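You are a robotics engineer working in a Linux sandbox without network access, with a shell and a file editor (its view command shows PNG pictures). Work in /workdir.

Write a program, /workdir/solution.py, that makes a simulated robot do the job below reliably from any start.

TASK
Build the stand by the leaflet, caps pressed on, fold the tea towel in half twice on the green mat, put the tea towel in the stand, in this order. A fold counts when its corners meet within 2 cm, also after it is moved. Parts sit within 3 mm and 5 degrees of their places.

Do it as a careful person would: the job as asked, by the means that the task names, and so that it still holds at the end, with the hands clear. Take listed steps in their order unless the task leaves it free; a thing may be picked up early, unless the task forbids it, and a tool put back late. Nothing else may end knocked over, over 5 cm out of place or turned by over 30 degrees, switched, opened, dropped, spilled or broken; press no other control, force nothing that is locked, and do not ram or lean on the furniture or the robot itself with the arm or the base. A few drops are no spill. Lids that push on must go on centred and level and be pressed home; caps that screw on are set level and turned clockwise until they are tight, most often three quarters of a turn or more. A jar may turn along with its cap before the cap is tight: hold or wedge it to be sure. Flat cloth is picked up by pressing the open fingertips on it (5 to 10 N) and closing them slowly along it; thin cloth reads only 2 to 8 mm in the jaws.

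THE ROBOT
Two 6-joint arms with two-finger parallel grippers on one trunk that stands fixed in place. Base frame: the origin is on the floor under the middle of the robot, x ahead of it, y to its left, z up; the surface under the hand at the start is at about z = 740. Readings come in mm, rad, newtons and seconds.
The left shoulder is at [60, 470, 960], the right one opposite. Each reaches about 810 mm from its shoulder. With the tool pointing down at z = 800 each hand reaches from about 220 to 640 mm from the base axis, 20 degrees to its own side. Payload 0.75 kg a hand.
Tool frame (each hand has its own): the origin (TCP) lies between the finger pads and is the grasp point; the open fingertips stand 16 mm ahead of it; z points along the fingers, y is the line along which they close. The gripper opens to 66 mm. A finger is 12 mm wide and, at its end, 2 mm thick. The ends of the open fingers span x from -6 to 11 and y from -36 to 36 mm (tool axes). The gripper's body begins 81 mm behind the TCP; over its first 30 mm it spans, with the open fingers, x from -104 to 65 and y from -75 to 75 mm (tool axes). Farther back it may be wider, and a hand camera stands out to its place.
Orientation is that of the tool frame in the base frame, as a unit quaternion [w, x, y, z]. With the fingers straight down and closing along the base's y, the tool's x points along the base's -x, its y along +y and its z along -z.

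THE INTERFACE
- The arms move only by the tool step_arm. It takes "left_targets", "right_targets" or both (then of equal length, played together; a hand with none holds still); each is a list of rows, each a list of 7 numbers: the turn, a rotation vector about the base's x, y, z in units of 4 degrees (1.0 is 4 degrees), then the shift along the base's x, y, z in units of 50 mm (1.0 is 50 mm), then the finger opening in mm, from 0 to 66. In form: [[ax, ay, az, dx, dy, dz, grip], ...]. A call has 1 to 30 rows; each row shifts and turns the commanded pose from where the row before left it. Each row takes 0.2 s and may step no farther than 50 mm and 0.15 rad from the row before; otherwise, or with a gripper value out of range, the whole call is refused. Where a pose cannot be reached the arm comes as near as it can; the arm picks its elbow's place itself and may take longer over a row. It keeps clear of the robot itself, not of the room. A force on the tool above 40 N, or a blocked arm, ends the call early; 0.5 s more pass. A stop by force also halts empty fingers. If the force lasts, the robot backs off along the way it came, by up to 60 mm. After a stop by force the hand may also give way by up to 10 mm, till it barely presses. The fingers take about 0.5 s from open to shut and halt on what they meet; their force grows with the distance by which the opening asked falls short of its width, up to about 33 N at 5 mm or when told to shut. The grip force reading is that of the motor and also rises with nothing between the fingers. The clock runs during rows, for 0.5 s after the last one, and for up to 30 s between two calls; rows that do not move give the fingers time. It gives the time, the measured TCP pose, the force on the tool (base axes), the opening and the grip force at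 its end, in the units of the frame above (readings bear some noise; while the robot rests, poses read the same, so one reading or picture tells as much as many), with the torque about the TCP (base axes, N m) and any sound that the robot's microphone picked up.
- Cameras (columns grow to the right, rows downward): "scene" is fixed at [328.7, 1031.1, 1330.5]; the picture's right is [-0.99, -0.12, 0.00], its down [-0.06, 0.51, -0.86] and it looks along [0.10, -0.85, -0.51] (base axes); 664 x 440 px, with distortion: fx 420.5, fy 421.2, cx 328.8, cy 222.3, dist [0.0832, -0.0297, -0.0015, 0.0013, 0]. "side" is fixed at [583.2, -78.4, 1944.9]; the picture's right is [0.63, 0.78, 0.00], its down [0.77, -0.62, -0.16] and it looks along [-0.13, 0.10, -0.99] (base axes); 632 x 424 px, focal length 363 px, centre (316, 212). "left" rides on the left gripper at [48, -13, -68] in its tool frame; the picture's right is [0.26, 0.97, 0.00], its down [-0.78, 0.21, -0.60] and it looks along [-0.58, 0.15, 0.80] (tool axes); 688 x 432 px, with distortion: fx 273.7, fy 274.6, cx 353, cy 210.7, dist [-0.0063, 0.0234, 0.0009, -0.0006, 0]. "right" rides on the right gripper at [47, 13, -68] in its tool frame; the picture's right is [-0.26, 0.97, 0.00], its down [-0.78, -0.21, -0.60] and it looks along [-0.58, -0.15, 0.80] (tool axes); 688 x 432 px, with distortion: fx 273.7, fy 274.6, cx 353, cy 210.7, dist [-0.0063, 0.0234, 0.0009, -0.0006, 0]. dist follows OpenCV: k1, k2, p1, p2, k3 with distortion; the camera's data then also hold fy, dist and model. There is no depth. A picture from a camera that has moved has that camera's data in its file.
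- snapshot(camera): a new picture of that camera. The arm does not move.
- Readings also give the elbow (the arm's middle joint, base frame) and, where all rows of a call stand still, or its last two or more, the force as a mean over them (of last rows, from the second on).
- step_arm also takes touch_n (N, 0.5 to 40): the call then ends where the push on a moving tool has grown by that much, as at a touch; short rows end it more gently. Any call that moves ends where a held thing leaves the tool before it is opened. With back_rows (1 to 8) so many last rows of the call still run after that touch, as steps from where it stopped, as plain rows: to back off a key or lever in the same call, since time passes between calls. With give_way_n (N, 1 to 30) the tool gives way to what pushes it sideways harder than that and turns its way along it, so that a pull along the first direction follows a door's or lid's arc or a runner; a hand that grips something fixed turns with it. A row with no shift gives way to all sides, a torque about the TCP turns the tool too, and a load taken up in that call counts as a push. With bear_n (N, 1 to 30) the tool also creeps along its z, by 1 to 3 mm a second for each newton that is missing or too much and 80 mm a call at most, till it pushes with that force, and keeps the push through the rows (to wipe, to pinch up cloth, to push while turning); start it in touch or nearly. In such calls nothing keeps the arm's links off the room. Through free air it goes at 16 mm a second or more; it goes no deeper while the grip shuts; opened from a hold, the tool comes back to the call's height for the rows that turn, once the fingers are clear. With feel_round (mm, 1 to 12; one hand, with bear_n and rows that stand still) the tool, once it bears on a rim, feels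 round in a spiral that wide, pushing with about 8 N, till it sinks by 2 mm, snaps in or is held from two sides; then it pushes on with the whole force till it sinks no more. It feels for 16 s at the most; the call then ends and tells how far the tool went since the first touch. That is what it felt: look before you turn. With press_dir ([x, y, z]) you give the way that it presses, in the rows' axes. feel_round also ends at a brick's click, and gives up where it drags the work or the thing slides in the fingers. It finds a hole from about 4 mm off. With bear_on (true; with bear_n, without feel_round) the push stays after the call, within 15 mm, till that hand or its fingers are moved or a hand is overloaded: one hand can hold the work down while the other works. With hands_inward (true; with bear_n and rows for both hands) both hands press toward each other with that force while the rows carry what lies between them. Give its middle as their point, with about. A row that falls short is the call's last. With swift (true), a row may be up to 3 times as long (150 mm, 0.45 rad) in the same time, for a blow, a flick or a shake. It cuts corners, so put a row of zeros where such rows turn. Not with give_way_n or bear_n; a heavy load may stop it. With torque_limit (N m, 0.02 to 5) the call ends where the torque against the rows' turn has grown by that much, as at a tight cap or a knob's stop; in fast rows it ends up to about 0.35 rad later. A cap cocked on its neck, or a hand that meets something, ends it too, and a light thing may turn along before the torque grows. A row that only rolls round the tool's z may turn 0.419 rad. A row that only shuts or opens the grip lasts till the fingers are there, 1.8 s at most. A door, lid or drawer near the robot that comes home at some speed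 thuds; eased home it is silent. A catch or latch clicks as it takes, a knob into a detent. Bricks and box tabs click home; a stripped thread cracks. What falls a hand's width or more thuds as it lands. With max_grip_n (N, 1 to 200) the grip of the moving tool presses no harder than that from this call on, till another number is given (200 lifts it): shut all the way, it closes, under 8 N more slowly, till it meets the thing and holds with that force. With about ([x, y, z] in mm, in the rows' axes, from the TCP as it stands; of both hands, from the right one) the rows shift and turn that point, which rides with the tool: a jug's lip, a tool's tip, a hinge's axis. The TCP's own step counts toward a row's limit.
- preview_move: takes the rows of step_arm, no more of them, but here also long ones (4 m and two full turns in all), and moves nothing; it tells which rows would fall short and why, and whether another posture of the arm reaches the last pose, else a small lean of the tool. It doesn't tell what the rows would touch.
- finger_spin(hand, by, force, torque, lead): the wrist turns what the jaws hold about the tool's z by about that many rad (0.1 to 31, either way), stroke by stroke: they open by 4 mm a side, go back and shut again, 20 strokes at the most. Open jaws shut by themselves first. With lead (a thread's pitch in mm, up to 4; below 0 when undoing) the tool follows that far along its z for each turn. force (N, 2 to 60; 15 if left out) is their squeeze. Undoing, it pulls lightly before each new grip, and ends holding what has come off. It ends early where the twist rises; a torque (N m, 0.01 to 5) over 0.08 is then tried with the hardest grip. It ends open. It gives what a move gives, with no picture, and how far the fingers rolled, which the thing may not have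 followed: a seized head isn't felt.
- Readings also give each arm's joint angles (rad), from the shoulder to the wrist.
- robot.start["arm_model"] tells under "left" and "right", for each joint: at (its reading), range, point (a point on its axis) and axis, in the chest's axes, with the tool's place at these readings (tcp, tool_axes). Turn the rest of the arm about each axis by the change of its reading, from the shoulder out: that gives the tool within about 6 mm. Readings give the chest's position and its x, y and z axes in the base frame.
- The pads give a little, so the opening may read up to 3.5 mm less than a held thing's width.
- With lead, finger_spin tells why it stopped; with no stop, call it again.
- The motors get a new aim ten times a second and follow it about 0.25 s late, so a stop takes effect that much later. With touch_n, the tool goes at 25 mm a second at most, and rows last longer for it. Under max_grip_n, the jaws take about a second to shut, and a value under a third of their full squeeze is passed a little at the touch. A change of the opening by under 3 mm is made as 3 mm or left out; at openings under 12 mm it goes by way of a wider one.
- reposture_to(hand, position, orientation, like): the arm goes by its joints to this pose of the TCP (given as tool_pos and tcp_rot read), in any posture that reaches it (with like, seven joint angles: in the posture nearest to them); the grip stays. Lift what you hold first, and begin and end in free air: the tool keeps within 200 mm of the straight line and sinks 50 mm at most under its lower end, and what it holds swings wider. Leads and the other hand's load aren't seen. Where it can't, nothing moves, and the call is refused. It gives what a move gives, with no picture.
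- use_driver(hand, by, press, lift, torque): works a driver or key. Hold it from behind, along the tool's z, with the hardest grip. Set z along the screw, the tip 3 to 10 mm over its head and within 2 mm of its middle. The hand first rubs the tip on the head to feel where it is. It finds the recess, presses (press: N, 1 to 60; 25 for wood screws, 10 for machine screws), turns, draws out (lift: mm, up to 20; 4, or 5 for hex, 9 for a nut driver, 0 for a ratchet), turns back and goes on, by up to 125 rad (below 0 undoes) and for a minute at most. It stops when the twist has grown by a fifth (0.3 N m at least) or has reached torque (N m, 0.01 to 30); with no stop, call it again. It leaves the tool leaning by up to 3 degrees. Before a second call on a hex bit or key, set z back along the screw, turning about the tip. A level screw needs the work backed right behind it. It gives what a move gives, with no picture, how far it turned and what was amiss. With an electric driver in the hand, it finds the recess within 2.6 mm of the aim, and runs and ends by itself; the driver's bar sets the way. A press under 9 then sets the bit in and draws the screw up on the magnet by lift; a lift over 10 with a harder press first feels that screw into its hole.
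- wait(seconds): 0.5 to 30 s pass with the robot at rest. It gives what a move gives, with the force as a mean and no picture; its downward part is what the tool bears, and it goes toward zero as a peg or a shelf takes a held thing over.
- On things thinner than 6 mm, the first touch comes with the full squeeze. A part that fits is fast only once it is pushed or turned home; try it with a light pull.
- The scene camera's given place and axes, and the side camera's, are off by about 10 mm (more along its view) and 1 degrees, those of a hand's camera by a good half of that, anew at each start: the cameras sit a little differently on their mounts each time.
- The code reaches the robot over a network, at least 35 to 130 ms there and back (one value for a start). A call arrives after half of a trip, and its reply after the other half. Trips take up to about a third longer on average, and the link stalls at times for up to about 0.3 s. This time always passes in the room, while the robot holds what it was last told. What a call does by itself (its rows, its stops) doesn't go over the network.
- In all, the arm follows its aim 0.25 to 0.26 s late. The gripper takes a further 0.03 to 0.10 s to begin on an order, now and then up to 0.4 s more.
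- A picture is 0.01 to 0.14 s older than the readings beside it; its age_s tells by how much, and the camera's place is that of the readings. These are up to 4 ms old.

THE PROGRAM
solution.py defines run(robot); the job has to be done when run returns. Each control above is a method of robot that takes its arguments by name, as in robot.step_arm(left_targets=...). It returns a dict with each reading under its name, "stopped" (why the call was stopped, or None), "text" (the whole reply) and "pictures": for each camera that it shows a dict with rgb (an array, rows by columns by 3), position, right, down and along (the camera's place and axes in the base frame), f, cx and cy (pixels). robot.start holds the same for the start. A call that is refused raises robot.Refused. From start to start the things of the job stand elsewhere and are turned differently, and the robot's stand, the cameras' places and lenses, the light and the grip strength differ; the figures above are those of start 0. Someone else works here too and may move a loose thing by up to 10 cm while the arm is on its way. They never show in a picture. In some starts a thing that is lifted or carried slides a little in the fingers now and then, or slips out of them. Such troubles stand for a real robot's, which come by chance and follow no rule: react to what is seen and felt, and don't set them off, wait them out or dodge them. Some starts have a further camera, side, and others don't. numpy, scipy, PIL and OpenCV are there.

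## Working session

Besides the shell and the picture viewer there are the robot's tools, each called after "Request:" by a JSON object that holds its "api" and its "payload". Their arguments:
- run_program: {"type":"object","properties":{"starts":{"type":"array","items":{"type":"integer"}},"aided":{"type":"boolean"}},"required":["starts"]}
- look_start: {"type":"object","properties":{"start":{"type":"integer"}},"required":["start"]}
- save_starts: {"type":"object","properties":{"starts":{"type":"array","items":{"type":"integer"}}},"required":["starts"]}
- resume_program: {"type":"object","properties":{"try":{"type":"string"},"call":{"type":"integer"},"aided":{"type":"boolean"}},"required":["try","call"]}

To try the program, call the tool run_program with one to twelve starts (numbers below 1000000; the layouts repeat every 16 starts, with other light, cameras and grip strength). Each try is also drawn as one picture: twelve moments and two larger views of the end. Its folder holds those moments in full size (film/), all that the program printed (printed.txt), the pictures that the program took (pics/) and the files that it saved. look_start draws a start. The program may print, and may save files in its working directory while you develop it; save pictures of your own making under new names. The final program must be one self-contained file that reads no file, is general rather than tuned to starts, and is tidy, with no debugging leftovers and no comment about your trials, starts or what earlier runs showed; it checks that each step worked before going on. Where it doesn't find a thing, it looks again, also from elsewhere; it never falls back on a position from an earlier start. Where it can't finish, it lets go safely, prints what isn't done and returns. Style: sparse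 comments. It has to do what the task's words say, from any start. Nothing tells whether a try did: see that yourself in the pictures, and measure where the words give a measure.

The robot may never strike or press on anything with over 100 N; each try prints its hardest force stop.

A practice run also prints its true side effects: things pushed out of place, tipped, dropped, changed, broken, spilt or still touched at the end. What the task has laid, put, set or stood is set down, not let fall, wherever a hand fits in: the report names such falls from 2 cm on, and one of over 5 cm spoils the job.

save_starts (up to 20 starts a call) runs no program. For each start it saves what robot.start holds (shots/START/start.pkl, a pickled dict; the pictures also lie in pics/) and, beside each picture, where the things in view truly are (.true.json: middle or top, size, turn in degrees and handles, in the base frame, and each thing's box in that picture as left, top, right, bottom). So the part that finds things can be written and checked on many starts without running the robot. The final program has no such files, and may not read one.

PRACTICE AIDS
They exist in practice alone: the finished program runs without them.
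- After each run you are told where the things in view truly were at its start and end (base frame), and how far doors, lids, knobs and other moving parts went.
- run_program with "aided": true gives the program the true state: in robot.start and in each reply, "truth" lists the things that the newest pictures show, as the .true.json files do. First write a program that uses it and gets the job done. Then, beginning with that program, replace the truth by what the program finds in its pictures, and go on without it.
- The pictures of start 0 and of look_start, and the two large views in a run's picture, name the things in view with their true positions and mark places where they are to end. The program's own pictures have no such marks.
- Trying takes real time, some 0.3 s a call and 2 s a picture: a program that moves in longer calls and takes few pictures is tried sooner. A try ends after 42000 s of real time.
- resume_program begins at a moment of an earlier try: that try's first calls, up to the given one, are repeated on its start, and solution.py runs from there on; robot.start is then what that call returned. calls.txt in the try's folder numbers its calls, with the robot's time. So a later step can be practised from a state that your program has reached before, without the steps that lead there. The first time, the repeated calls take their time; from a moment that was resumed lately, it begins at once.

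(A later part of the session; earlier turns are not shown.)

```bash
cd /workdir && cat src/i_run.py && cat dev/e50.py dev/e51.py dev/e62.py dev/devtools.py
```

```text
# ---------------------------------------------------------------- the whole job

class Job(Folder):
    def steps(self):
        steps = [('calibrating the hands', self.prepare), ('clearing the base', self.clear_base), ('making room', self.make_room)]
        steps += [(f'part {count + 1} of the stand', functools.partial(self.add, count)) for count in range(len(LEAFLET))]
        steps += [(f'cap {count + 1}', functools.partial(self.add_cap, count)) for count in range(len(CAP_SEATS))]
        return steps + [('the first fold', self.fold_lengthwise), ('the second fold', self.fold_across),
                        ('smoothing the hem', self.smooth), ('matching the corners', self.match_corners),
                        ('putting the towel in the stand', self.stow), ('laying the towel flat', self.tidy),
                        ('matching the corners again', self.match_again)]

    def make_room(self):
        self.square_towel(22)
        self.free_hands()

    def attempt(self, step):
        """Runs a step; returns what went wrong, if anything did."""
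        try:
            step()
        except (Trouble, self.robot.Refused) as trouble:
            say('TROUBLE', self.calls, trouble, '|', *[f.name for f in traceback.extract_tb(trouble.__traceback__)[1:]]); peek(self, 'trouble')  #dev
            return trouble
        return None

    def work(self, steps):
        for done, (name, step) in enumerate(steps):
            for self.troubled in [False] + 5 * [True]:
                trouble = self.attempt(step)
                if trouble is None:
                    break
                self.slats, self.caps = [], []
                self.attempt(self.free_hands)
            else:
                print(f'Stopped at {name}: {trouble}. Not done: {", ".join(name for name, _ in steps[done:])}.')
                return
            checkpoint(self, name)  #dev


def run(robot):
    job = Job(robot)
    job.work(job.steps())
def run(robot):
    try:
        job = Job(robot)
        job.work(job.steps())
        say('END', job.calls, job.clock)
    except Exception:
        say(traceback.format_exc())
VARIANTS = {0: {}}
def run(robot):
    try:
        P.update(VARIANTS.get(start_number() // 16 % len(VARIANTS), {}))
        job = Job(robot)
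        steps = job.steps()
        job.work(steps[:1] + [('s', job.survey_stand)] + steps[2:3] + steps[14:-3])
    except Exception:
        say(traceback.format_exc())
def side_jog(self):
    arm = self.right
    corners = self.find_stowed()
    if corners[0, 1] > 64:
        spot = np.clip(apply(inverse(self.stand) @ self.folded, [-15, -25, 4]), [-40, -28, 0], [40, 28, 9])
        self.steer(arm, apply(inverse(self.folded) @ self.stand, spot), self.stand @ frame([14, -12, 1], rz(rad(90))))
        self.find_stowed()
    end, short = self.measure_layers(arm, self.folded @ frame([*FOLDED, 0]))
    side = end @ frame([18, -22, 0], rz(-np.pi / 2))
    say('SIDE', apply(inverse(self.stand), side[:3, 3])); peek(self, 'side0')
    if apply(inverse(self.stand), side[:3, 3])[1] < 73:
        self.jog(arm, side, 14, 3.5)
        peek(self, 'side1')
        self.measure_layers(arm, end @ frame([18, 0, 0]))
    self.rest(arm)
def run(robot):
    try:
        job = Job(robot)
        steps = job.steps()
        job.work(steps + [('final', lambda: (peek(job, 'final'), None)[1]), ('side', lambda: side_jog(job))])
        say('END', job.calls, job.clock)
    except Exception:
        say(traceback.format_exc())
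def watch(rig, arm, target, heading, distance, tilt):
    rig.travel(arm, view_pose(arm, target, heading, distance, 10, tilt), opening=66)
    rig.watcher = arm.name

def peek(rig, tag, cams=('scene',)):
    cams = ([rig.watcher] if getattr(rig, 'watcher', None) else []) + list(cams)
    for c in cams:
        r = rig.robot.snapshot(camera=c); rig.calls += 1
        keep('peek', tag, c, packed(r['pictures'][c]['rgb']))
    rig.truth = r.get('truth')
    for t in rig.truth or []:
        if t['name'] == 'tea towel':
            c = np.array(t['own_corners'])
            f = lambda v: str(np.round(v).astype(int).tolist()).replace(' ', '')
            say('PEEK', rig.calls, tag, f(c), 'gaps', f(c[3] - c[0]), f(c[2] - c[1]), *(['second', f(c[0] - c[1]), f(c[3] - c[2]), 'worst', round(max(norm(a - b) for a in c for b in c))] if norm(c[0] - c[1]) < 100 else []))
            return np.array(t['own_corners'])

def run_number():
    import os
    return int(os.path.basename(os.getcwd()).split('_')[0])

def start_number():
    import os
    return int(os.path.basename(os.getcwd()).split('start')[1].split('_')[0])

def checkpoint(job, tag):
    state = {k: v for k, v in vars(job).items() if k not in ('robot', 'reply', 'left', 'right', 'arms', 'built', 'slats', 'truth')}
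    state.update(built=len(job.built), left=vars(job.left), right=vars(job.right))
    pickle.dump(state, open(f'state_{job.calls}.pkl', 'wb')); say('CHECKPOINT', tag, job.calls, 't', job.clock)

def restored(cls, robot, run, call):
    class R:
        start = pickle.load(open(f'/workdir/shots/{start_number() % 16}/start.pkl', 'rb'))
    job = cls(R); job.robot = robot
    state = pickle.load(open(f'/workdir/runs/{run:03d}_start{start_number()}/state_{call}.pkl', 'rb'))
    for arm in job.arms: vars(arm).update(state.pop(arm.name))
    vars(job).update(state); job.built = LEAFLET[:job.built]
    return job
```

```bash
cd /workdir && cat src/e_find.py
```

```text
# ---------------------------------------------------------------- the parts and how they are found

SLAT_WIDTH, SLAT_HEIGHT, HOLE, HOLE_INSET = 18.0, 11.0, 4.85, 10.0
BASE, TRAY = TABLE + 12.0, TABLE + 9.0
DOWEL_X, DOWEL_Y, DOWEL, RED_TOP, WOOD_TOP = 130.0, 100.0, 3.95, 55.0, 67.0
CAP_HEIGHT, SIGN_TOP, SLATS_TOP = 19.0, 53.0, 44.0
MAT, TOWEL, STRIP, FOLDED = np.array([[170.0, 240.0], [140.0, 200.0], [70.0, 200.0], [70.0, 100.0]])
BAND = 35.5
HALF_TURN = frame(axes=rz(np.pi))


class Bar:
    """A kind of slat, or the same on its edge. Its frame lies in the middle of its underside, with x along it."""

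    def __init__(self, name, colour, length, sign=(), tipped=False):
        self.name, self.colour, self.length, self.tipped = name, colour, length, tipped
        width, self.height = (SLAT_HEIGHT, SLAT_WIDTH) if tipped else (SLAT_WIDTH, SLAT_HEIGHT)
        self.span = length - 2 * HOLE_INSET
        self.block = np.array([[-length / 2, -width / 2, 0], [length / 2, width / 2, self.height]])
        self.holes = np.array([[side * self.span / 2, 0, self.height] for side in (-1, 1)])
        self.shape = Shape([self.block, *sign], rings=[] if tipped else [(*hole, HOLE) for hole in self.holes])


LONG, SHORT = Bar('long slat', WOOD, 280.0), Bar('short slat', TEAL, 220.0)
TIPPED = {bar: Bar('tipped ' + bar.name, bar.colour, bar.length, tipped=True) for bar in (LONG, SHORT)}
BOARD = Bar('price board', DARK, 220.0, [[[-80, -3.8, SLAT_HEIGHT], [80, 3.8, SIGN_TOP]]])


def discs(*profile):
    return np.concatenate([ring(0, 0, z, radius, np.arange(28) * np.pi / 14)[0] for z, radius in profile])


# The cap's frame lies in its middle, with z toward its head; the stub's lies in the top of a red dowel.
CAP = [discs((-9.5, 11), (4, 11)), discs((4, 11), (6.5, 12), (8.5, 11.3), (9.5, 9.3))]
STUB = [discs((SLATS_TOP - RED_TOP, DOWEL), (-1, DOWEL), (0, DOWEL - 0.8))]


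def stand_shape(screens=()):
    """The stand's frame lies in the middle of the base's top, with x toward the wooden dowels."""
    rods = [(x, y, 0, WOOD_TOP if x > 0 else RED_TOP, DOWEL) for x in (-DOWEL_X, DOWEL_X) for y in (-DOWEL_Y, DOWEL_Y)]
    return Shape([[[-143, -113, -12], [143, 113, 0]]], rods, screens=screens)


def share_of(colour, points, shots):
    """Which share of the points has that colour, going by the pictures that see them."""
    seen = np.array([shot.colour_at(points) for shot in shots])
    return (seen == colour).sum(0).sum(-1) / np.maximum((seen > 0).sum(0).sum(-1), 1)


def best_rectangle(chart, merits, half_x, half_y, band, step):
    """The level pose (height zero) of the rectangle with the most merit just inside it and the least just outside.

    Also gives the share of its outline that the merits bear out.
    """
    reach = int((np.hypot(half_x, half_y) + band) / chart.cell)
    x, y = np.meshgrid(*[np.arange(-reach, reach + 1) * chart.cell] * 2)
    peaks = []
    for turn in rad(np.arange(-90, 90, step)):
        c, s = np.cos(turn), np.sin(turn)
        out = np.maximum(np.abs(c * x + s * y) - half_x, np.abs(c * y - s * x) - half_y)
        mask = (-np.clip(2 * out / chart.cell, -1, 1) * (np.abs(out) < band)).astype(np.float32)
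        merit = cv2.filter2D(merits.astype(np.float32), -1, mask, borderType=cv2.BORDER_CONSTANT) / np.abs(mask).sum()
        peaks.append((merit.max(), turn, chart.place(np.unravel_index(merit.argmax(), merit.shape)[::-1])))
    share, turn, spot = max(peaks, key=lambda peak: peak[0])
    return frame(at_height(spot, 0), rz(turn)), share


def find_holes(shot, chart, z):
    """Dark spots in wood or teal: (colour, place)."""
    holes, turns = [], np.arange(8) * np.pi / 4
    green = lookup(shot.smooth[..., 1] * shot.clear, chart.pixels(shot, z))
    around = np.sort([np.roll(green, (6.8 / chart.cell * toward(turn)[:2]).round().astype(int), (1, 0))
                      for turn in turns], axis=0)
    depth = cv2.GaussianBlur(green, (0, 0), 2.2 / chart.cell) / (around[1:4].mean(0) + 1)
    lowest = (depth == cv2.erode(depth, np.ones((11, 11)))) & (depth < 0.9) & (around[0] > 0)
    for spot in chart.place(np.argwhere(lowest)[:, ::-1]):
        rim = shot.colour_at(ring(*spot, z, 7.0, turns)[0])
        if shot.colour_at([[*spot, z]])[0] not in (UNSEEN, RED):
            holes += [(colour, at_height(spot, z)) for colour in (WOOD, TEAL) if (rim == colour).sum() >= 5]
    return holes


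def slat_guesses(shot, bar, holes):
    """Poses in which the bar might lie, going by two of the holes, or by one and the edges that run from it."""
    eye, line = shot.camera[:3, 3], np.linspace(12, bar.span - 40, 30)[:, None]
    for first, second in itertools.combinations(holes, 2):
        scale = bar.span / norm(second - first)
        middle = eye + scale * ((first + second) / 2 - eye) - SLAT_HEIGHT * UP
        if -8 < middle[2] - TABLE < 35 and share_of(bar.colour, first + line * unit(second - first), [shot]) > 0.6:
            yield frame(middle, rz(bearing(second - first)))
    axes = np.array([rz(turn) for turn in rad(np.arange(0, 360, 0.5))])
    for spot in holes:
        lanes = [spot + line * axes[:, None, :, 0] + side * axes[:, None, :, 1] for side in (-13, -5, 5, 13)]
        shades = [lookup(shot.smooth * shot.clear[..., None], shot.project(lane)) for lane in lanes]
        seen = np.min(shades, axis=(0, 3)) > 0
        steps = [np.minimum(norm(a - b, axis=2) / (norm(a + b, axis=2) + 1), 0.08) for a, b in (shades[:2], shades[2:])]
        filled = np.minimum(share_of(bar.colour, lanes[1], [shot]), share_of(bar.colour, lanes[2], [shot]))
        best = (filled + (seen * sum(steps)).sum(1) / (seen.sum(1) + 3)).argmax()
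        for level in (TABLE, TRAY) if filled[best] > 0.7 else ():
            hole = eye + (spot - eye) * (level + SLAT_HEIGHT - eye[2]) / (spot[2] - eye[2])
            yield frame(hole + bar.span / 2 * axes[best, :, 0] - SLAT_HEIGHT * UP, axes[best])


def find_slats(shots, low, high):
    """The slats that lie flat in a region: (bar, pose, merit), best first. One end may be covered."""
    chart, found = Chart(low, high, 1.0), []
    every = {shot: find_holes(shot, chart, TRAY + 7) for shot in shots}
    marks = {shot: shot.project([spot for _, spot in holes]) for shot, holes in every.items() if holes}
    for shot, holes in every.items():
        for bar in (LONG, SHORT):
            spine, spread = np.linspace(*bar.holes, 30), np.array([2, 2, 2, 0.1, 0.5, 1])
            for guess in slat_guesses(shot, bar, [spot for colour, spot in holes if colour == bar.colour]):
                pose, support = fit(bar.shape, guess, [shot], spread)
                if support > 0.5 and len(shots) > 1:
                    pose, support = fit(bar.shape, pose, shots, spread)
                colours = np.array([other.colour_at(apply(pose, spine)) for other in shots])
                if support > 0.5 and (colours == bar.colour).any(0).sum() > 10:
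                    matched = sum(any(norm(pixels - other.project(hole), axis=1).min() < 4 for other, pixels in marks.items())
                                  for hole in apply(pose, bar.holes))
                    found.append((bar, pose, support * np.sqrt(np.mean(colours.any(0))) * (0.6 + 0.2 * matched)))
    return distinct(found)


def tipped_guesses(shot, bar):
    """Where a tipped slat might be, going by straight lines with a strip of its colour and size beside them: (bar, pose, merit)."""
    eye, along = shot.camera[:3, 3], np.arange(-bar.length, bar.length, 2.0)
    lines = [cv2.createLineSegmentDetector().detect(shot.rgb[..., channel] * shot.clear)[0] for channel in (0, 2)]
    window = np.pad(np.pad(np.full(int(bar.span / 2), 2 / bar.span), 10), 10, constant_values=-0.04)
    for first, second in shot.on_plane(np.concatenate(lines), TRAY + 14).reshape(-1, 2, 3):
        if norm(second - first) < 70 or norm((first - eye)[:2]) > 400:
            continue
        line = frame((first + second) / 2, rz(bearing(second - first)))
        line = line @ frame([0, np.sign(apply(inverse(line), eye)[1]) * SLAT_HEIGHT / 2, 0])
        _, aside, above = apply(inverse(line), eye)
        across = np.sign(aside) * np.array([-8.5, 0, 8.5, 8.5 + bar.height * abs(aside) / above])
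        lanes = apply(line, np.stack(np.broadcast_arrays(along, across[:, None], 0), -1))
        shades, colours = lookup(shot.smooth, shot.project(lanes)), shot.colour_at(lanes[1])
        steps = norm(shades - shades[1], axis=2) / (norm(shades + shades[1], axis=2) + 1)
        merits = np.tanh(np.minimum(steps[0], steps[2:].max(0)) / 0.07) * (colours == bar.colour)
        merits = np.convolve(np.where(colours == UNSEEN, 0.5, merits), window, 'same')
        if merits.max() > 0.5:
            yield bar, line @ frame([along[merits.argmax()], 0, -bar.height]), 0.7 * merits.max()


def find_tipped(shot, bar, guess):
    """The tipped slat near guess, going by the holes that it shows to a slanted view, and its merit."""
    eye, holes, depths = shot.camera[:3, 3], [], []
    x, y = np.meshgrid(np.arange(-50, 50, 0.5), np.arange(-20, 20, 0.5))
    for end in (-1, 1):
        spots = apply(guess, np.stack([x + end * bar.span / 2, y, 0 * x + bar.height / 2], -1))
        green = cv2.GaussianBlur(lookup(shot.smooth[..., 1], shot.project(spots)), (0, 0), 3)
        solid = green * (shot.colour_at(spots) == bar.colour)
        depth = 1 - (green + 1) / (np.minimum(np.roll(solid, 15, 1), np.roll(solid, -15, 1)) + 1)
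        holes.append(spots.reshape(-1, 3)[depth.argmax()])
        depths.append(depth.max())
    first, second = eye + (holes - eye) * bar.span / norm(holes[1] - holes[0])
    pose = frame((first + second) / 2, rz(bearing(second - first)))
    pose = pose @ frame([0, -4 * np.sign(apply(inverse(pose), eye)[1]), -bar.height / 2])
    say('   tipped', pose[:3, 3], np.array(depths))  #dev
    return pose, 3 * min(depths) * (-8 < pose[2, 3] - TABLE < 50)


def distinct(found):
    slats = []
    for bar, pose, merit in sorted(found, key=lambda slat: -slat[2]):
        if not any(lies_along(bar, pose, other, 14 if merit > 0.7 else 24) for _, other, _ in slats):
            slats.append((bar, pose, merit))
    return slats


def lies_along(bar, pose, other, within):
    ends = apply(inverse(other) @ pose, bar.holes)
    return abs(ends[:, 1].mean()) < within and abs(ends[:, 0].mean()) < bar.span / 2 and np.ptp(ends[:, 1]) < 50


def find_board(shot, near):
    """The price board standing within reach of a pose, and its merit. Its lettering faces its own y."""
    grey = shot.smooth.max(2)
    dark = (grey < 0.42 * np.percentile(grey[shot.clear > 0], 90)) & (shot.colours == DARK)
    merits = (2.0 * cv2.morphologyEx(dark.astype(np.uint8), cv2.MORPH_CLOSE, np.ones((9, 9))) - 1) * shot.clear
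    chart = Chart(near[:2, 3] - 250, near[:2, 3] + 250, 2.0)
    level = raised(best_rectangle(chart, lookup(merits, chart.pixels(shot, near[2, 3] + 15)), 108, 14, 14, 1.0)[0], near[2, 3])
    options = []
    for across in range(-15, 16, 3):
        pose = search(BOARD.shape, level @ frame([0, across, 0]), [shot], np.array([6, 1.5, 0, 0, 0, 1.5]), 1500)
        options.append(fit(BOARD.shape, pose, [shot], np.array([2, 2, 2, 0.1, 0.3, 1])))
    pose, support = max(options, key=lambda option: (merits * shot.cover(BOARD.shape.corners, option[0])).sum())
    side = np.sign(apply(inverse(pose), shot.camera[:3, 3])[1])
    face = apply(pose, [[x, 3.8 * side, z] for x in range(-70, 70, 2) for z in range(22, 44, 2)])
    shades = lookup(grey, shot.project(face))
    lettered = np.mean(shades > 1.6 * np.percentile(shades, 25)) > 0.06
    say('   board', pose[:3, 3], support, float(np.mean(shades > 1.6 * np.percentile(shades, 25))))  #dev
    filled = merits[shot.cover(BOARD.shape.corners, pose) > 0].mean()
    return pose if lettered == (side > 0) else pose @ HALF_TURN, support * (filled > 0.6)


def squared(held):
    """The pose in the hand that the pads give a bar: midway between them and parallel to them."""
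    along, across = unit(held[:3, 0] * [1, 0, 1]), np.sign(held[1, 1]) * np.array([0, 1, 0])
    return frame(held[:3, 3] * [1, 0, 1], np.c_[along, across, np.cross(along, across)])


def pivoted(held, angle):
    pads = np.array([1.0, 0.0, 11.0])
    return frame(pads, ry(angle)) @ shifted(held, -pads)


def pivot_by_edges(shot, bar, held):
    fits = [fit(Shape([bar.block]), shot.tool @ pivoted(held, rad(angle)), [shot], np.array([0.01, 0.3, 0.01, 0.01, 5, 0.3]))
            for angle in (-6, -3, 0, 3, 6)]
    return turn_of(inverse(shot.tool) @ max(fits, key=lambda option: option[1])[0] @ inverse(held))[1]


def pivot_by_hole(shot, bar, held, near):
    angles = near + rad(np.arange(-3.5, 3.5, 0.04))
    lanes = [[-np.sign(held[0, 0]) * (bar.span / 2 + x), np.sign(held[1, 1]) * y, SLAT_HEIGHT]
             for x in range(-9, 10) for y in (-7, -4, -3, -2, -1, 0, 1)]
    pixels = shot.project([apply(shot.tool @ pivoted(held, angle), lanes) for angle in angles])
    colours = lookup(shot.smooth * shot.arm.tint, pixels).reshape(len(angles), 19, -1, 3)
    hole = colours[:, 6:13].mean(1)
    rim = np.minimum(np.minimum(colours[:, :4].mean(1), colours[:, 15:].mean(1)), hole[:, :1])
    # A finger, which has no colour, may hide a part of the hole.
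    depth = (np.maximum(rim - hole, 0)[..., 1] * (np.ptp(rim, axis=2) > 20)).mean(1) / colours[..., 1].max()
    return angles[depth.argmax()] if depth.max() > 0.04 else np.nan


def pivot_in_hand(before, shot, bar, held):
    """How far a held slat has turned between the pads since the picture before: roughly, and finely if its hole is seen."""
    if bar is BOARD:
        return 0.0, 0.0
    rough = pivot_by_edges(shot, bar, held) - pivot_by_edges(before, bar, held)
    fine = pivot_by_hole(shot, bar, held, rough) - pivot_by_hole(before, bar, held, 0)
    say('      pivot', float(deg(rough)), float(deg(fine)))  #dev
    return rough, fine


def find_stand(shots, mat, level, low, high):
    """The rough pose of the stand, built up to level, and whether its red dowels are where that puts them."""
    chart = Chart(low, high, 3.0)
    colours = chart.colours(shots, BASE + level / 2)
    merits = 1.0 * np.isin(colours, (PALE, TEAL)) - np.isin(colours, (WOOD, GREEN, RED))
    merits = np.where(on_mat(chart, mat, 25), -1, merits)
    pose = raised(best_rectangle(chart, merits, 143, 91 if level else 113, 20, 2.0)[0], BASE)
    shape = stand_shape([[[-139, -109, 0], [139, 109, level]]] if level else ())
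    pose = search(shape, pose, shots, np.array([10, 14, 0, 0, 0, 3]), 20000)
    pose, _ = fit(shape, pose, shots, np.array([3, 3, 2, 0.2, 0.2, 1]))
    shafts = [[-DOWEL_X, y, z] for y in (-DOWEL_Y, DOWEL_Y) for z in np.arange(level + 3, RED_TOP, 3)]
    pose = max((pose, pose @ HALF_TURN), key=lambda option: share_of(RED, apply(option, shafts), shots))
    return pose, share_of(RED, apply(pose, shafts), shots)


def solid_red(red, scale):
    """The parts of a red mask, at scale pixels to the mm, that are as broad as a cap; printed lines are not."""
    _, labels, stats, _ = cv2.connectedComponentsWithStats((~red).astype(np.uint8), connectivity=4)
    filled = (red | (stats[labels, cv2.CC_STAT_AREA] < 80 * scale ** 2)).astype(np.uint8)
    size = int(8 * scale) * 2 + 1
    core = cv2.morphologyEx(filled, cv2.MORPH_OPEN, cv2.getStructuringElement(cv2.MORPH_ELLIPSE, (size, size)))
    return filled & cv2.dilate(core, np.ones((int(scale) * 2 + 1,) * 2))


def find_caps(shots, low, high, level=TRAY + 8):
    """Rough places of the red blobs of a cap's size."""
    chart, caps = Chart(low, high, 1.0), []
    for shot in shots:
        colours = lookup(shot.colours, chart.pixels(shot, level), cv2.INTER_NEAREST)
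        _, _, stats, middles = cv2.connectedComponentsWithStats(solid_red(colours == RED, 1.0))
        for area, spot in zip(stats[1:, cv2.CC_STAT_AREA], chart.place(middles[1:])):
            if area < 1400:
                caps.append((norm(spot - shot.camera[:2, 3]), at_height(spot, level)))
    kept = []
    for _, spot in sorted(caps, key=lambda cap: cap[0]):
        if all(norm(spot - other) > 22 for other in kept):
            kept.append(spot)
    return kept


def red_near(shot, centre, reach):
    red, green, _ = shot.tinted()
    return (red > 1.55 * green + 4) & (shot.clear * shot.cover([discs((-reach, reach), (reach, reach))], frame(centre)) > 0)


def match(solids, pose, shots, blobs, steps):
    """Moves pose along x, y, z and about z until its outlines best cover the blobs; returns it and the overlap."""
    def overlap(pose):
        masks = [shot.cover(solids, pose) & shot.clear for shot in shots]
        both = sum(cv2.countNonZero(mask & blob) for mask, blob in zip(masks, blobs))
        return both / max(sum(map(cv2.countNonZero, masks + blobs)) - both, 1)

    blobs, best = [blob.astype(np.uint8) for blob in blobs], -1.0
    moves = [move for move in np.r_[np.diag(steps), -np.diag(steps)] if move.any()]
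    for share in (1, 0.5, 0.25, 0.1, 0.05):
        for _ in range(12):
            options = [frame(pose[:3, 3] + share * move[:3], rz(rad(share * move[3])) @ pose[:3, :3]) for move in moves]
            score, option = max(((overlap(option), option) for option in [pose] + options), key=lambda pair: pair[0])
            if score <= best:
                break
            best, pose = score, option
    return pose, best


def hole_seen(shots, face):
    """Above zero if a cap's face, whose z points out of it, shows a dark middle, and below zero if it shows none."""
    slant, shot = max(((unit(apply(inverse(face), shot.camera[:3, 3]))[2], shot) for shot in shots), key=lambda pair: pair[0])
    middle, rest = (lookup(shot.smooth[..., 0], shot.project(apply(face, discs((0, radius))))) for radius in (2, 7.5))
    return np.clip(0.85 - np.percentile(middle, 25) / (np.median(rest) + 1), -0.15, 0.15) * (slant > 0.3)


def cap_pose(shots, spot):
    """The pose of the cap at spot, upright, on its side or on its head, and how well it fits."""
    def merit(option):
        pose, overlap = option
        foot, head = (hole_seen(shots, pose @ frame(axes=rx(turn)) @ frame(CAP_HEIGHT / 2 * UP)) for turn in (np.pi, 0))
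        return overlap + 0.15 * (foot - head) + 0.015 * (pose[2, 2] > 0.9)

    blobs = [solid_red(red_near(shot, spot, 26), shot.lens[0, 0] / norm(spot - shot.camera[:3, 3])) for shot in shots]
    upright = match(CAP, frame(spot), shots, blobs, [3, 3, 3, 0])
    options = [match(CAP, frame(upright[0][:3, 3], axes), shots, blobs, [1, 1, 1, turn])
               for axes, turn in [(rx(np.pi), 0)] + [(rz(rad(turn)) @ ry(rad(86)), 15) for turn in range(0, 360, 60)]]
    say('   cap', np.array([option[1] for option in [upright] + options]), np.array([merit(option) for option in [upright] + options]))  #dev
    return max(upright, *options, key=merit)


def find_mat(shots):
    chart = Chart((200, -520), (780, 460), 4.0)
    colours = chart.colours(shots, TABLE)
    return raised(best_rectangle(chart, 1.0 * (colours == GREEN) - (colours == WOOD), *MAT, 20, 2.0)[0], CLOTH)


def on_mat(chart, mat, inset):
    return (np.abs(apply(inverse(mat), np.stack([chart.x, chart.y, 0 * chart.x], -1))[..., :2]) < MAT - inset).all(-1)


class ClothView:
    """Tells cloth from what it lies on in some pictures. Poses of cloth are level."""

    level, region = CLOTH, ((150, -480), (780, 460))

    def __init__(self, shots, mat):
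        self.shots, self.mat = shots, mat

    def merits(self, chart):
        colours = chart.colours(self.shots, self.level)
        cloth = np.isin(colours, (PALE, RED)) | on_mat(chart, self.mat, 6) & np.isin(colours, (WOOD, DARK))
        return np.select([cloth, colours == UNSEEN], [1, 0], -1).astype(np.float32)

    def whole(self, half, ahead=0.0):
        """The rectangle of cloth with these half sizes, x pointing roughly ahead, and how well it fits."""
        chart = Chart(*self.region, 3.0)
        pose, share = best_rectangle(chart, self.merits(chart), *half, 24, 2.0)
        return raised(pose if pose[:3, 0] @ toward(ahead) > 0 else pose @ HALF_TURN, self.level), share

    def corner(self, guess, side, legs, reach, turns=12):
        """The corner near guess, where the edge that x points out of meets the one on the given side, and how clear it is.

        legs are the lengths of the two edges to go by.
        """
        size = max(legs) + 1.5 * reach + 10
        chart, peaks = Chart(guess[:2, 3] - size, guess[:2, 3] + size, 1.0), []
        merits = self.merits(chart)
        x, y = np.meshgrid(*[np.arange(-leg - reach - 6, reach + 7) for leg in legs[::-1]], indexing='ij')
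        spots, near = np.stack([x + 0.5, side * (y + 0.5), 0 * x], -1), np.maximum(np.abs(x), np.abs(y)) <= reach
        for turn in rad(np.arange(-turns, turns + 1, 1.5)):
            pose = guess @ frame(axes=rz(turn))
            seen = lookup(merits, chart.cells(apply(pose, spots - [0.5, side * 0.5, 0])), cv2.INTER_NEAREST)
            shares = []
            for axis, leg in enumerate(legs):
                steps = np.mean([(np.roll(seen, k, axis) > 0) & (np.roll(seen, -1 - k, axis) < 0) for k in range(5)], axis=0)
                total = np.cumsum(steps, 1 - axis)
                shares.append((total - np.roll(total, leg, 1 - axis)) / leg)
            merit = np.sqrt(np.maximum(shares[0] * shares[1], 0)) * near
            peaks.append((merit.max(), pose @ frame(spots.reshape(-1, 3)[merit.argmax()])))
        share, pose = max(peaks, key=lambda peak: peak[0])
        return pose, share

    def covered(self, corner, side):
        """For what length each edge of a corner, first the one that x points out of, borders on neither mat nor table."""
        chart, along = Chart(corner[:2, 3] - 100, corner[:2, 3] + 100, 1.0), np.arange(-80.0, 12)
        edges = [[[12, side * y, 0] for y in along], [[x, side * 12, 0] for x in along]]
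        colours = lookup(chart.colours(self.shots, CLOTH), chart.cells(apply(corner, edges)), cv2.INTER_NEAREST)
        return np.isin(colours, (DARK, PALE)).sum(1)

    def shortfall(self, corner):
        """Where along the y of a corner the pile ends, and how far its top layer, told by the red band, stops short of that."""
        along, found = np.arange(-95.0, 30), []
        for inset in (14, 24, 34):
            spots = apply(corner, np.stack(np.broadcast_arrays(np.arange(-3.0, 4)[:, None] - inset, along, 3.0), -1))
            colours = self.shots[0].colour_at(spots)
            cloth = np.flatnonzero(np.isin(colours, (PALE, RED, WOOD)).mean(0) > 0.5)
            band = np.flatnonzero(np.convolve((colours == RED).mean(0), np.ones(8), 'valid') > 6.8)
            if len(cloth) and len(band):
                end = along[cloth[np.argmax(np.r_[np.diff(cloth), 99] > 8)]]
                found.append((end, end - along[band[0]] - BAND))
        return max(found, key=lambda pair: pair[1]) if found else (0, np.inf)

    def ledge(self, corner, side):
        """The same along the x of a corner, where the top layer's edge is told by its shadow."""
        shot, across, found = self.shots[0], np.arange(-60, 25, 0.5), []
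        spots = apply(corner, np.stack(np.broadcast_arrays(across, -side * np.arange(14.0, 64)[:, None], 3.0), -1))
        shade = cv2.GaussianBlur(np.log(lookup(shot.smooth[..., 2], shot.project(spots)) + 20), (0, 0), sigmaX=0.8, sigmaY=1.5)
        lengthwise, crosswise = np.abs(np.gradient(shade, 1.0, 0.5))
        colours = shot.colour_at(spots)
        edges = (crosswise > 0.035 + 0.7 * cv2.dilate(lengthwise, np.ones((3, 1)))) & (cv2.erode(colours, np.ones((7, 7))) != UNSEEN)
        for edge, cloth in zip(edges, np.isin(colours, (PALE, RED, WOOD))):
            if edge.any() and cloth.any():
                end = across[cloth][np.argmax(np.r_[np.diff(across[cloth]), 99] > 4)]
                found.append((end, end - across[edge.argmax()]))
        return np.median(found or [(0, 0)], axis=0)


class StandView(ClothView):
    """Cloth in the stand, whose floor is pale too, but greyer."""

    level = BASE + 1.0

    def __init__(self, shots, mat, stand):
        super().__init__(shots, mat)
        self.region = stand[:2, 3] - 210, stand[:2, 3] + 210
        for shot in shots:
            red, _, blue = (cv2.GaussianBlur(channel, (0, 0), 1) for channel in shot.tinted())
            floor = shot.cover([list(itertools.product((-118, 0, 118), (-88, 88), [0]))], stand) > 0
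            warmth, pale = red / blue, shot.colours == PALE
            grey = warmth < np.percentile(np.r_[warmth[pale & floor], 1], (10, 80)).mean()
            shot.colours[pale & grey | ~floor & np.isin(shot.colours, (WOOD, DARK))] = GREEN
```

```bash
cd /workdir && cat src/b_arm.py src/f_hand.py
```

```text
# ---------------------------------------------------------------- arms

UPPER_ARM, FOREARM, HAND = np.array([59.6, 0.0, 300.0]), 300.0, 199.8
TIP = 16.0
OPEN = 66.0
SIDEWAYS = [0, 3, 5]
JOINT_LOW = np.array([-2.0, -1.6, 0.45, -2.6, 0.15, -2.9])
JOINT_HIGH = np.array([2.0, 1.17, 2.95, 2.6, 2.1, 2.9])
FRICTION, LOAD_FRICTION = rad([0.33, 0.1, 0.38, 0.15, 0.1, 0.2]), rad([0, 0.08, 0, 0, 0, 0])
SAG = rad([0.0, 0.13, 0.085, 0.0, 0.0, 0.0])
GIVE = rad([0.25, 0.25, 0.25, 0.8, 0.6, 0.8])


class Arm:
    """Kinematics, calibration and friction state of one arm."""

    def __init__(self, name, start):
        self.name = name
        self.side = 1 if name == 'left' else -1
        self.shoulder = np.array(start['arm_model'][name]['point'][1]) + start['chest position']
        self.errors = np.zeros(16)
        self.tint = np.ones(3, np.float32)
        self.grip, self.taken = OPEN, None
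        self.update(start)
        self.aim, self.steps = self.read.copy(), 0
        self.slack = np.zeros(6)
        self.goal = self.pose
        self.mount = inverse(self.fk(self.read)) @ camera_pose(start['pictures'][name])

    def update(self, reply):
        w, x, y, z = reply[self.name + '_tcp_rot']
        axes = Rotation.from_quat([x, y, z, w]).as_matrix()
        self.read = self.ik(frame(reply[self.name + '_tool_pos'], axes))
        self.opening = reply[self.name + '_grip_width']
        self.force = np.array(reply[self.name + '_contact_force'])

    def fk(self, q):
        upper = rz(q[0]) @ ry(q[1])
        fore = upper @ ry(q[2])
        axes = fore @ rz(q[3]) @ ry(q[4]) @ rz(q[5])
        return frame(self.shoulder + upper @ UPPER_ARM + FOREARM * fore[:, 2] + HAND * axes[:, 2], axes)

    def ik(self, pose):
        wrist = pose[:3, 3] - HAND * pose[:3, 2] - self.shoulder
        upper, crook = norm(UPPER_ARM), np.arctan2(UPPER_ARM[0], UPPER_ARM[2])
        bend = np.arccos(np.clip((wrist @ wrist - upper ** 2 - FOREARM ** 2) / (2 * upper * FOREARM), -1, 1))
        waist = bearing(wrist)
        lift = (np.arctan2(norm(wrist[:2]), wrist[2]) - crook
                - np.arctan2(FOREARM * np.sin(bend), upper + FOREARM * np.cos(bend)))
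        rest = (rz(waist) @ ry(lift + bend + crook)).T @ pose[:3, :3]
        return np.array([waist, lift, bend + crook, bearing(rest[:, 2]),
                         np.arccos(np.clip(rest[2, 2], -1, 1)), np.arctan2(rest[2, 1], -rest[2, 0])])

    def margin(self, pose):
        """How far the nearest joint is from its limit at this pose; below zero it is out of reach."""
        q = self.ik(pose)
        return min((q - JOINT_LOW).min(), (JOINT_HIGH - q).min())

    @staticmethod
    def load(q):
        """Rough gravity torque on each joint, N m."""
        fore = ry(q[1] + q[2])
        hand = fore @ rz(q[3]) @ ry(q[4])
        lever = np.cross(hand[:, 2], -0.7 * UP)
        elbow = lever[1] + 4.1 * fore[0, 2]
        shoulder = elbow + 0.024 * (ry(q[1]) @ UPPER_ARM)[0]
        return np.array([0.0, shoulder, elbow, lever @ fore[:, 2], lever @ hand[:, 1], 0.0])

    def offsets(self, q, errors=None):
        errors = self.errors if errors is None else errors
        flex = np.r_[0, errors[12:16], 0] * (self.load(q) - [0, 8, 4, 0, 0, 0])
        return rad(errors[:6] + flex)

    def true_camera(self, q, errors=None):
        errors = self.errors if errors is None else errors
        mount = frame(self.mount[:3, 3] + errors[6:9], spin(rad(errors[9:12])) @ self.mount[:3, :3])
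        return self.fk(q + self.offsets(q, errors)) @ mount

    @property
    def pose(self):
        return self.fk(self.read + self.offsets(self.read))

    def reading_for(self, pose):
        q = self.ik(pose)
        return q - self.offsets(q)

    def lag(self, q, slack):
        """How far the joints rest from their aim after moving in the directions slack (-1 to 1)."""
        load = self.load(q)
        return SAG * load - slack * (FRICTION + LOAD_FRICTION * np.abs(load))

    def torques(self, q, force):
        """The joint torques, in N m, with which the fingertips exert a force."""
        tip = apply(self.fk(q), TIP * UP)
        return np.array([(apply(self.fk(q + 1e-3 * joint), TIP * UP) - tip) @ force for joint in np.eye(6)])

    def natural_heading(self, point):
        return bearing(point - self.shoulder)


def camera_pose(picture):
    axes = np.array([picture['right'], picture['down'], picture['along']], float).T
    return frame(picture['position'], Rotation.from_matrix(axes).as_matrix())


class Rig:
    """Moves the arms to true poses and takes pictures."""

    def __init__(self, robot):
        self.robot = robot
        self.left, self.right = Arm('left', robot.start), Arm('right', robot.start)
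        self.arms = (self.left, self.right)
        self.snaps = 0
        self.clock = 0.0  #dev
        self.calls = 0  #dev
        self.truth = robot.start.get('truth')  #dev

    def note(self, reply):
        for arm in self.arms:
            arm.update(reply)
        self.snaps += bool(re.search(r'heard:.*snap', reply['text']))
        self.clock = reply['clock']  #dev
        self.calls += 1  #dev
        self.reply = reply  #dev
        for line in reply['text'].split('\n'):  #dev
            if 'sound' in line.lower() or 'heard' in line.lower(): say('   SOUND', self.calls, line)  #dev
        return reply

    def aim_at(self, arm, q):
        """Gives the arm an absolute aim: steps let its aim drift, and after a stop it is not known."""
        aim = arm.fk(q)
        x, y, z, w = Rotation.from_matrix(aim[:3, :3]).as_quat()
        self.note(self.robot.reposture_to(hand=arm.name, position=aim[:3, 3].tolist(), orientation=[w, x, y, z]))
        arm.aim, arm.steps = q, 0

    def resync(self, arm, pose):
        q = arm.reading_for(pose)
        arm.goal, arm.slack = pose, np.clip((q - arm.read) / rad(0.3), -1, 1)
        self.aim_at(arm, q - arm.lag(q, arm.slack))

    def send(self, aims, grips=None, **options):
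        """Plays joint aims, {arm: [q, ...]}, ramping to any new grips; returns why it was stopped, if it was."""
        count, first = len(next(iter(aims.values()))), 0
        widths = {arm: np.linspace(arm.grip, (grips or {}).get(arm, arm.grip), count + 1)[1:] for arm in aims}
        while first < count:
            rows, part = {}, slice(first, first + 30)
            for arm, path in aims.items():
                poses = [arm.fk(q) for q in [arm.aim] + path[part]]
                rows[arm.name + '_targets'] = [
                    [*(deg(turn_of(b @ inverse(a))) / 4).tolist(), *((b - a)[:3, 3] / 50).tolist(), float(width)]
                    for a, b, width in zip(poses, poses[1:], widths[arm][part])]
                arm.aim, arm.grip, arm.steps = path[part][-1], widths[arm][part][-1], arm.steps + 1
            reply = self.note(self.robot.step_arm(**rows, **options))
            keep('step', self.calls, [(a.name, a.aim.copy(), a.read.copy(), a.force, np.array(reply[a.name + '_moment']), reply.get(a.name + '_mean force'), a.slack.copy()) for a in aims])  #dev
            stopped = reply['stopped'] or ('out of reach' if 'out of reach' in reply['text'] else None)
            if stopped: say('   STOP', stopped, [l for l in reply['text'].split('\n') if 'reach' in l])  #dev
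            slip = re.search(r'row (\d+).*left the tool', stopped or '')
            if slip and grips:
                # Cloth that shifts between moving jaws counts as lost.
                first += int(slip[1])
                for arm in aims:
                    arm.grip = widths[arm][first - 1]
                    self.aim_at(arm, aims[arm][first - 1])
            elif stopped:
                for arm in aims:
                    self.resync(arm, arm.pose)
                return stopped
            else:
                first += 30
        return None

    @staticmethod
    def eased(paths, speed):
        """The places on the paths, counted in poses, of rows that ease in and out."""
        spans = np.max([[max(norm((b - a)[:3, 3]), 270 * norm(turn_of(b @ inverse(a))), 1e-3)
                         for a, b in zip(path, path[1:])] for path in paths], axis=0)
        marks, steps = np.r_[0, np.cumsum(spans)], []
        while sum(steps) < marks[-1]:
            steps.insert(0, min(0.2 * speed, 6.0 * 2 ** min(len(steps), 4)))
        if len(steps) > 3:
            steps = [steps[0] / 2] + steps
        return np.interp(np.cumsum(steps) / sum(steps) * marks[-1], marks, np.arange(len(marks)))

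    def follow(self, paths, speed=180.0, pressing=False, push=None, **options):
        """Moves along {arm: [pose, ...]} together, at no speed a row to each pose.

        push is {arm: the force to exert, one for all poses or one for each}.
        """
        paths = {arm: [arm.goal] + path for arm, path in paths.items()}
        count = len(next(iter(paths.values())))
        places = self.eased(paths.values(), speed) if speed else range(1, count)
        aims, slacks = {}, {}
        for arm, path in paths.items():
            aims[arm] = []
            last, slack = arm.reading_for(path[0]), arm.slack
            for place in places:
                k = min(int(place), count - 2)
                pose = blend(path[k], path[k + 1], place - k)
                q = arm.reading_for(pose)
                if arm.margin(pose) < min(-0.06, arm.margin(path[0]) - 0.01) or abs(q[5] - last[5]) > 1:
                    raise Trouble(f'the {arm.name} arm cannot reach {pose[:3, 3].round()}')
                torque = arm.torques(q, np.resize(push[arm], (count - 1, 3))[min(int(np.ceil(place)), count - 1) - 1]) if push else np.zeros(6)
                slack = np.clip(slack + (q - last) / rad(0.1), -1, 1)
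                slack[1:3] = np.where(np.abs(torque) > 0.3, np.sign(torque), slack)[1:3]
                if pressing:
                    slack[1] = max(slack[1], 0.3)
                last = q
                aims[arm].append(q + GIVE * torque - arm.lag(q, slack))
            slacks[arm] = slack
        aims = self.within_limits(aims)
        for arm, path in paths.items():
            arm.goal, arm.slack = path[-1], slacks[arm]
        return self.send(aims, **options)

    @staticmethod
    def within_limits(aims):
        """Splits the rows that would step too far."""
        out = {arm: [] for arm in aims}
        for row in zip(*aims.values()):
            lasts = [out[arm][-1] if out[arm] else arm.aim for arm in aims]
            pairs = [(arm.fk(a), arm.fk(b)) for arm, a, b in zip(aims, lasts, row)]
            parts = int(max(max(norm((b - a)[:3, 3]) / 47, norm(turn_of(b @ inverse(a))) / 0.143) for a, b in pairs)) + 1
            for arm, a, b in zip(aims, lasts, row):
                out[arm] += [a + (b - a) * (k + 1) / parts for k in range(parts)]
        return out

    def move(self, arm, *poses, speed=180.0):
        """A free move; a wide turn of the wrist goes the way that its joint allows."""
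        if arm.steps > 10 and arm.goal[2, 3] > TABLE + 120:
            with contextlib.suppress(self.robot.Refused):
                self.aim_at(arm, arm.aim)
        path = [arm.goal]
        for pose in poses:
            start, roll = path[-1], (arm.ik(path[-1])[5], arm.ik(pose)[5])
            if abs(roll[1] - roll[0]) > 1.5:
                for share in (0.25, 0.5, 0.75):
                    fingers = unit(start[:3, 2] + share * (pose[:3, 2] - start[:3, 2]))
                    axes = spin(np.cross(start[:3, 2], fingers)) @ start[:3, :3]
                    q = arm.ik(frame(blend(start, pose, share)[:3, 3], axes))
                    path.append(arm.fk(np.r_[q[:5], roll[0] + share * (roll[1] - roll[0])]))
            path.append(pose)
        self.move_together({arm: path[1:]}, speed)

    def move_together(self, paths, speed=180.0, **options):
        stopped = self.follow(paths, speed, **options)
        if stopped:
            raise Trouble(f'a move was stopped: {stopped}')

    def settle(self, *arms, within=1.0, tries=5):
        """Works off what friction left of the way to the goal."""
        for _ in range(tries):
            aims = {}
            for arm in arms:
                miss = arm.goal @ inverse(arm.pose)
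                if max(norm((arm.goal - arm.pose)[:3, 3]), 130 * norm(turn_of(miss))) < within:
                    continue
                q = arm.reading_for(arm.goal)
                due = np.abs(q - arm.read) > within * rad([0.055, 0.055, 0.08, 0.15, 0.15, 0.2])
                way = np.sign(q - arm.read)
                onward = due & (way * arm.slack > 0.99)
                arm.slack = np.where(due, way, arm.slack)
                aim = np.where(onward, arm.aim + q - arm.read, np.where(due, q - arm.lag(q, 0.85 * arm.slack), arm.aim))
                aims[arm] = [(arm.aim + aim) / 2, aim]
            if not aims or self.send(aims):
                break
            say('      settle', *[np.r_[(a.goal - a.pose)[:3, 3], deg(turn_of(a.goal @ inverse(a.pose)))] for a in aims])  #dev

    def home_in(self, arm, pose, within=0.35, tries=14):
        """Comes down onto pose again and again, each time with only the joints that are still off."""
        want = arm.reading_for(pose)
        out, radius = toward(want[0]), norm((pose[:3, 3] - arm.shoulder)[:2])
        away = rad([0.6, -1.2, -1.3, 0.8, 2.5, 1.0])
        lag, back = arm.lag(want, -np.sign(away)), arm.lag(want, np.sign(away))
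        moving, count, still = np.ones(6, bool), np.zeros(6), arm.aim
        for attempt in range(tries):
            rows = [want + away - back] * 2 + [want + share * away - lag for share in (0.5, 0.15, 0)]
            if self.send({arm: [np.where(moving, row, still) for row in rows]}):
                raise Trouble('the hand was stopped above the stand')
            count += moving
            lag += moving * (arm.read - arm.aim - lag) / np.minimum(count, 3)
            still = arm.aim.copy()
            still[SIDEWAYS] = (arm.read - (lag + back) / 2)[SIDEWAYS]
            miss, turn = apply(pose, TIP * UP) - apply(arm.pose, TIP * UP), turn_of(pose @ inverse(arm.pose))[2]
            allowed = within * (1 + 0.08 * attempt)
            swing = miss @ np.cross(UP, out)
            moving[0] = abs(swing) > allowed
            moving[[1, 2, 4]] = abs(miss @ out) > 1.3 * allowed or abs(miss[2]) > 2
            want[0] = arm.read[0] + moving[0] * swing / radius
            twist = turn - (want[0] - arm.read[0])
            moving[3], moving[5] = False, 130 * abs(twist) > allowed
            want[5] = arm.read[5] - twist
            say('      home', np.array([miss @ out, swing, miss[2], deg(turn)]), moving.astype(int))  #dev
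            if not moving.any():
                break
        arm.goal, arm.slack = arm.pose, -np.sign(away)
        arm.slack[SIDEWAYS] = 0
        return still - arm.read

    def jaws(self, arm, opening, rows=1, **options):
        arm.grip = opening
        self.send({arm: [arm.aim] * rows}, **options)
        return arm.opening

    def shoot(self, arm, tag=''):
        reply = self.robot.snapshot(camera=arm.name)
        picture = reply['pictures'][arm.name]
        self.truth = reply.get('truth')  #dev
        shot = Shot(picture, arm)
        say('   shot', self.calls + 1, arm.name, tag, 't', self.clock, arm.pose[:3, 3])  #dev
        self.calls += 1  #dev
        keep('shot', self.calls, tag, arm.name, {**picture, 'rgb': packed(picture['rgb']), 'tint': arm.tint}, arm.errors.copy(), arm.mount, arm.opening, self.truth)  #dev
        return shot


# ---------------------------------------------------------------- looking, taking and setting down

CAMERA_TURN = rad(14.5)
CLEAR = TABLE + 145


def leaned(arm, pose, pivot=None, margin=0.1):
    """The pose, leaned away from the shoulder about pivot just enough to be in reach."""
    pivot = pose[:3, 3] if pivot is None else pivot
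    axis = toward(arm.natural_heading(pivot) - np.pi / 2)
    for angle in rad(np.arange(0, 60, 2.0)):
        option = frame(pivot, spin(axis * angle)) @ shifted(pose, -pivot)
        if arm.margin(option) > margin or arm.ik(option)[4] < JOINT_LOW[4] + margin:
            return option
    return pose


def view_pose(arm, target, heading, distance, slant=9.0, tilt=0.0):
    """The camera faces heading and sees target slant degrees below its picture's top, tilt degrees off the vertical."""
    pose = tool_pose(target, heading - arm.side * CAMERA_TURN)
    sight = rz(heading) @ ry(np.pi - rad(slant)) @ UP
    pose = shifted(pose, -distance * sight - pose[:3, :3] @ arm.mount[:3, 3])
    pose = frame(target, spin(toward(heading - np.pi / 2) * rad(tilt - slant))) @ shifted(pose, -target)
    return leaned(arm, pose, target, 0.15)


def tip_pose(point, heading, pitch=0.0):
    """The tool with the lowest corner of its fingertips at point."""
    pose = tool_pose(point, heading, pitch)
    return shifted(pose, -pose[:3, :3] @ [8 * np.tanh(pitch * 8), 0, TIP])


def least_pitch(arm, point, heading, margin=0.12, most=40):
    for pitch in rad(np.arange(0, most + 1, 2.5)):
        if arm.margin(tip_pose(point, heading, pitch)) > margin:
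            break
    return pitch


def handy(arm, point, heading):
    """heading or its opposite, whichever suits the wrist; it is biased toward the middle of the table."""
    best = arm.natural_heading(point) - 0.25 * arm.side
    return best + wrap(heading - best, np.pi)


class Hands(Rig):
    """Moves that serve every kind of part."""

    def travel(self, arm, *poses, height=CLEAR, opening=None):
        """Goes to the first pose over the given height, and on through the others."""
        start, end = arm.goal, poses[0]
        over = [leaned(arm, raised(pose, height - pose[2, 3]), margin=0.0) for pose in (start, end) if pose[2, 3] < height - 1]
        if opening is not None and start[2, 3] < height - 1:
            self.move(arm, over.pop(0))
        arm.grip = arm.grip if opening is None else opening
        self.move(arm, *over, *poses)

    def rest(self, arm):
        self.travel(arm, tool_pose(arm.shoulder + [280, 0, 20], 0))

    def look(self, arm, target, heading, distance, slant=9.0, tilt=9.0, tag=''):
        self.travel(arm, view_pose(arm, target, heading, distance, slant, tilt), opening=OPEN if arm.grip else None)
        return self.shoot(arm, tag)

    def grasp(self, arm, pose, opening):
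        """Comes down along the fingers and shuts them; returns the width held."""
        back = -pose[:3, 2]
        self.travel(arm, shifted(pose, 45 * back), shifted(pose, 22 * back), opening=opening)
        self.settle(arm, within=2.5, tries=2)
        self.lower(arm, pose)
        arm.taken = pose
        return self.jaws(arm, 0)

    def lower(self, arm, pose):
        """Comes down to pose, the last of the way by the readings."""
        self.move(arm, raised(pose, 5), speed=50)
        for _ in range(2):
            left = arm.pose[2, 3] - pose[2, 3]
            if left > 1.2:
                self.sink(arm, [raised(arm.goal, -min(left - 0.3, 7))], arm.aim - arm.reading_for(arm.goal), 4.0)

    def let_go(self, arm, by=14.0):
        width = min(arm.opening + by, OPEN)
        if self.jaws(arm, width) < width - 4:
            self.jaws(arm, width, 3)
        arm.taken = None
        self.move(arm, leaned(arm, shifted(arm.goal, -30 * arm.goal[:3, 2]), margin=0.0), speed=100)

    def free_hands(self):
        """Puts back what the hands hold and takes them out of the way."""
        for arm in sorted(self.arms, key=lambda arm: arm.taken is not None):
            if arm.taken is not None and self.jaws(arm, 0) > 4:
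                self.travel(arm, raised(arm.taken, 20))
                self.lower(arm, arm.taken)
            elif arm.grip < 1 < arm.opening:
                self.lay_down(arm)
            if arm.grip < 1:
                self.let_go(arm)
            self.rest(arm)

    def lay_down(self, arm):
        """Lowers held cloth until the fingertips are at the table or touch something, and opens wide."""
        with contextlib.suppress(Trouble):
            self.follow({arm: [leaned(arm, raised(arm.goal, TABLE + TIP + 10 - arm.goal[2, 3]))]}, 40, touch_n=12)
        self.let_go(arm, OPEN)

    def sink(self, arm, poses, bias, step):
        """Goes through poses in short rows, with the offset of the aim that home_in has found."""
        rows = []
        for a, b in zip([arm.goal] + poses, poses):
            count = int(norm((b - a)[:3, 3]) / step) + 1
            rows += [arm.reading_for(blend(a, b, (k + 1) / count)) + bias for k in range(count)]
        arm.goal = poses[-1]
        return self.send({arm: rows + rows[-1:]})

    def press(self, arm, forces, floor):
        """Pushes straight down with each force in turn, until the tool is down to floor or something snaps in."""
        bias, snaps = arm.aim - arm.reading_for(arm.goal), self.snaps
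        for force in forces:
            arm.goal = frame(at_height(arm.goal[:3, 3], arm.pose[2, 3]), arm.goal[:3, :3])
            if arm.goal[2, 3] < floor or self.snaps > snaps:
                break
            q = arm.reading_for(arm.goal)
            aim = q + bias + GIVE * arm.torques(q, -force * UP)
            stopped = self.send({arm: [(arm.aim + aim) / 2, aim, aim]})
            say('   press', force, (arm.pose - arm.goal)[:3, 3], deg(turn_of(arm.pose @ inverse(arm.goal))), arm.force)  #dev
            if stopped:
                break
```

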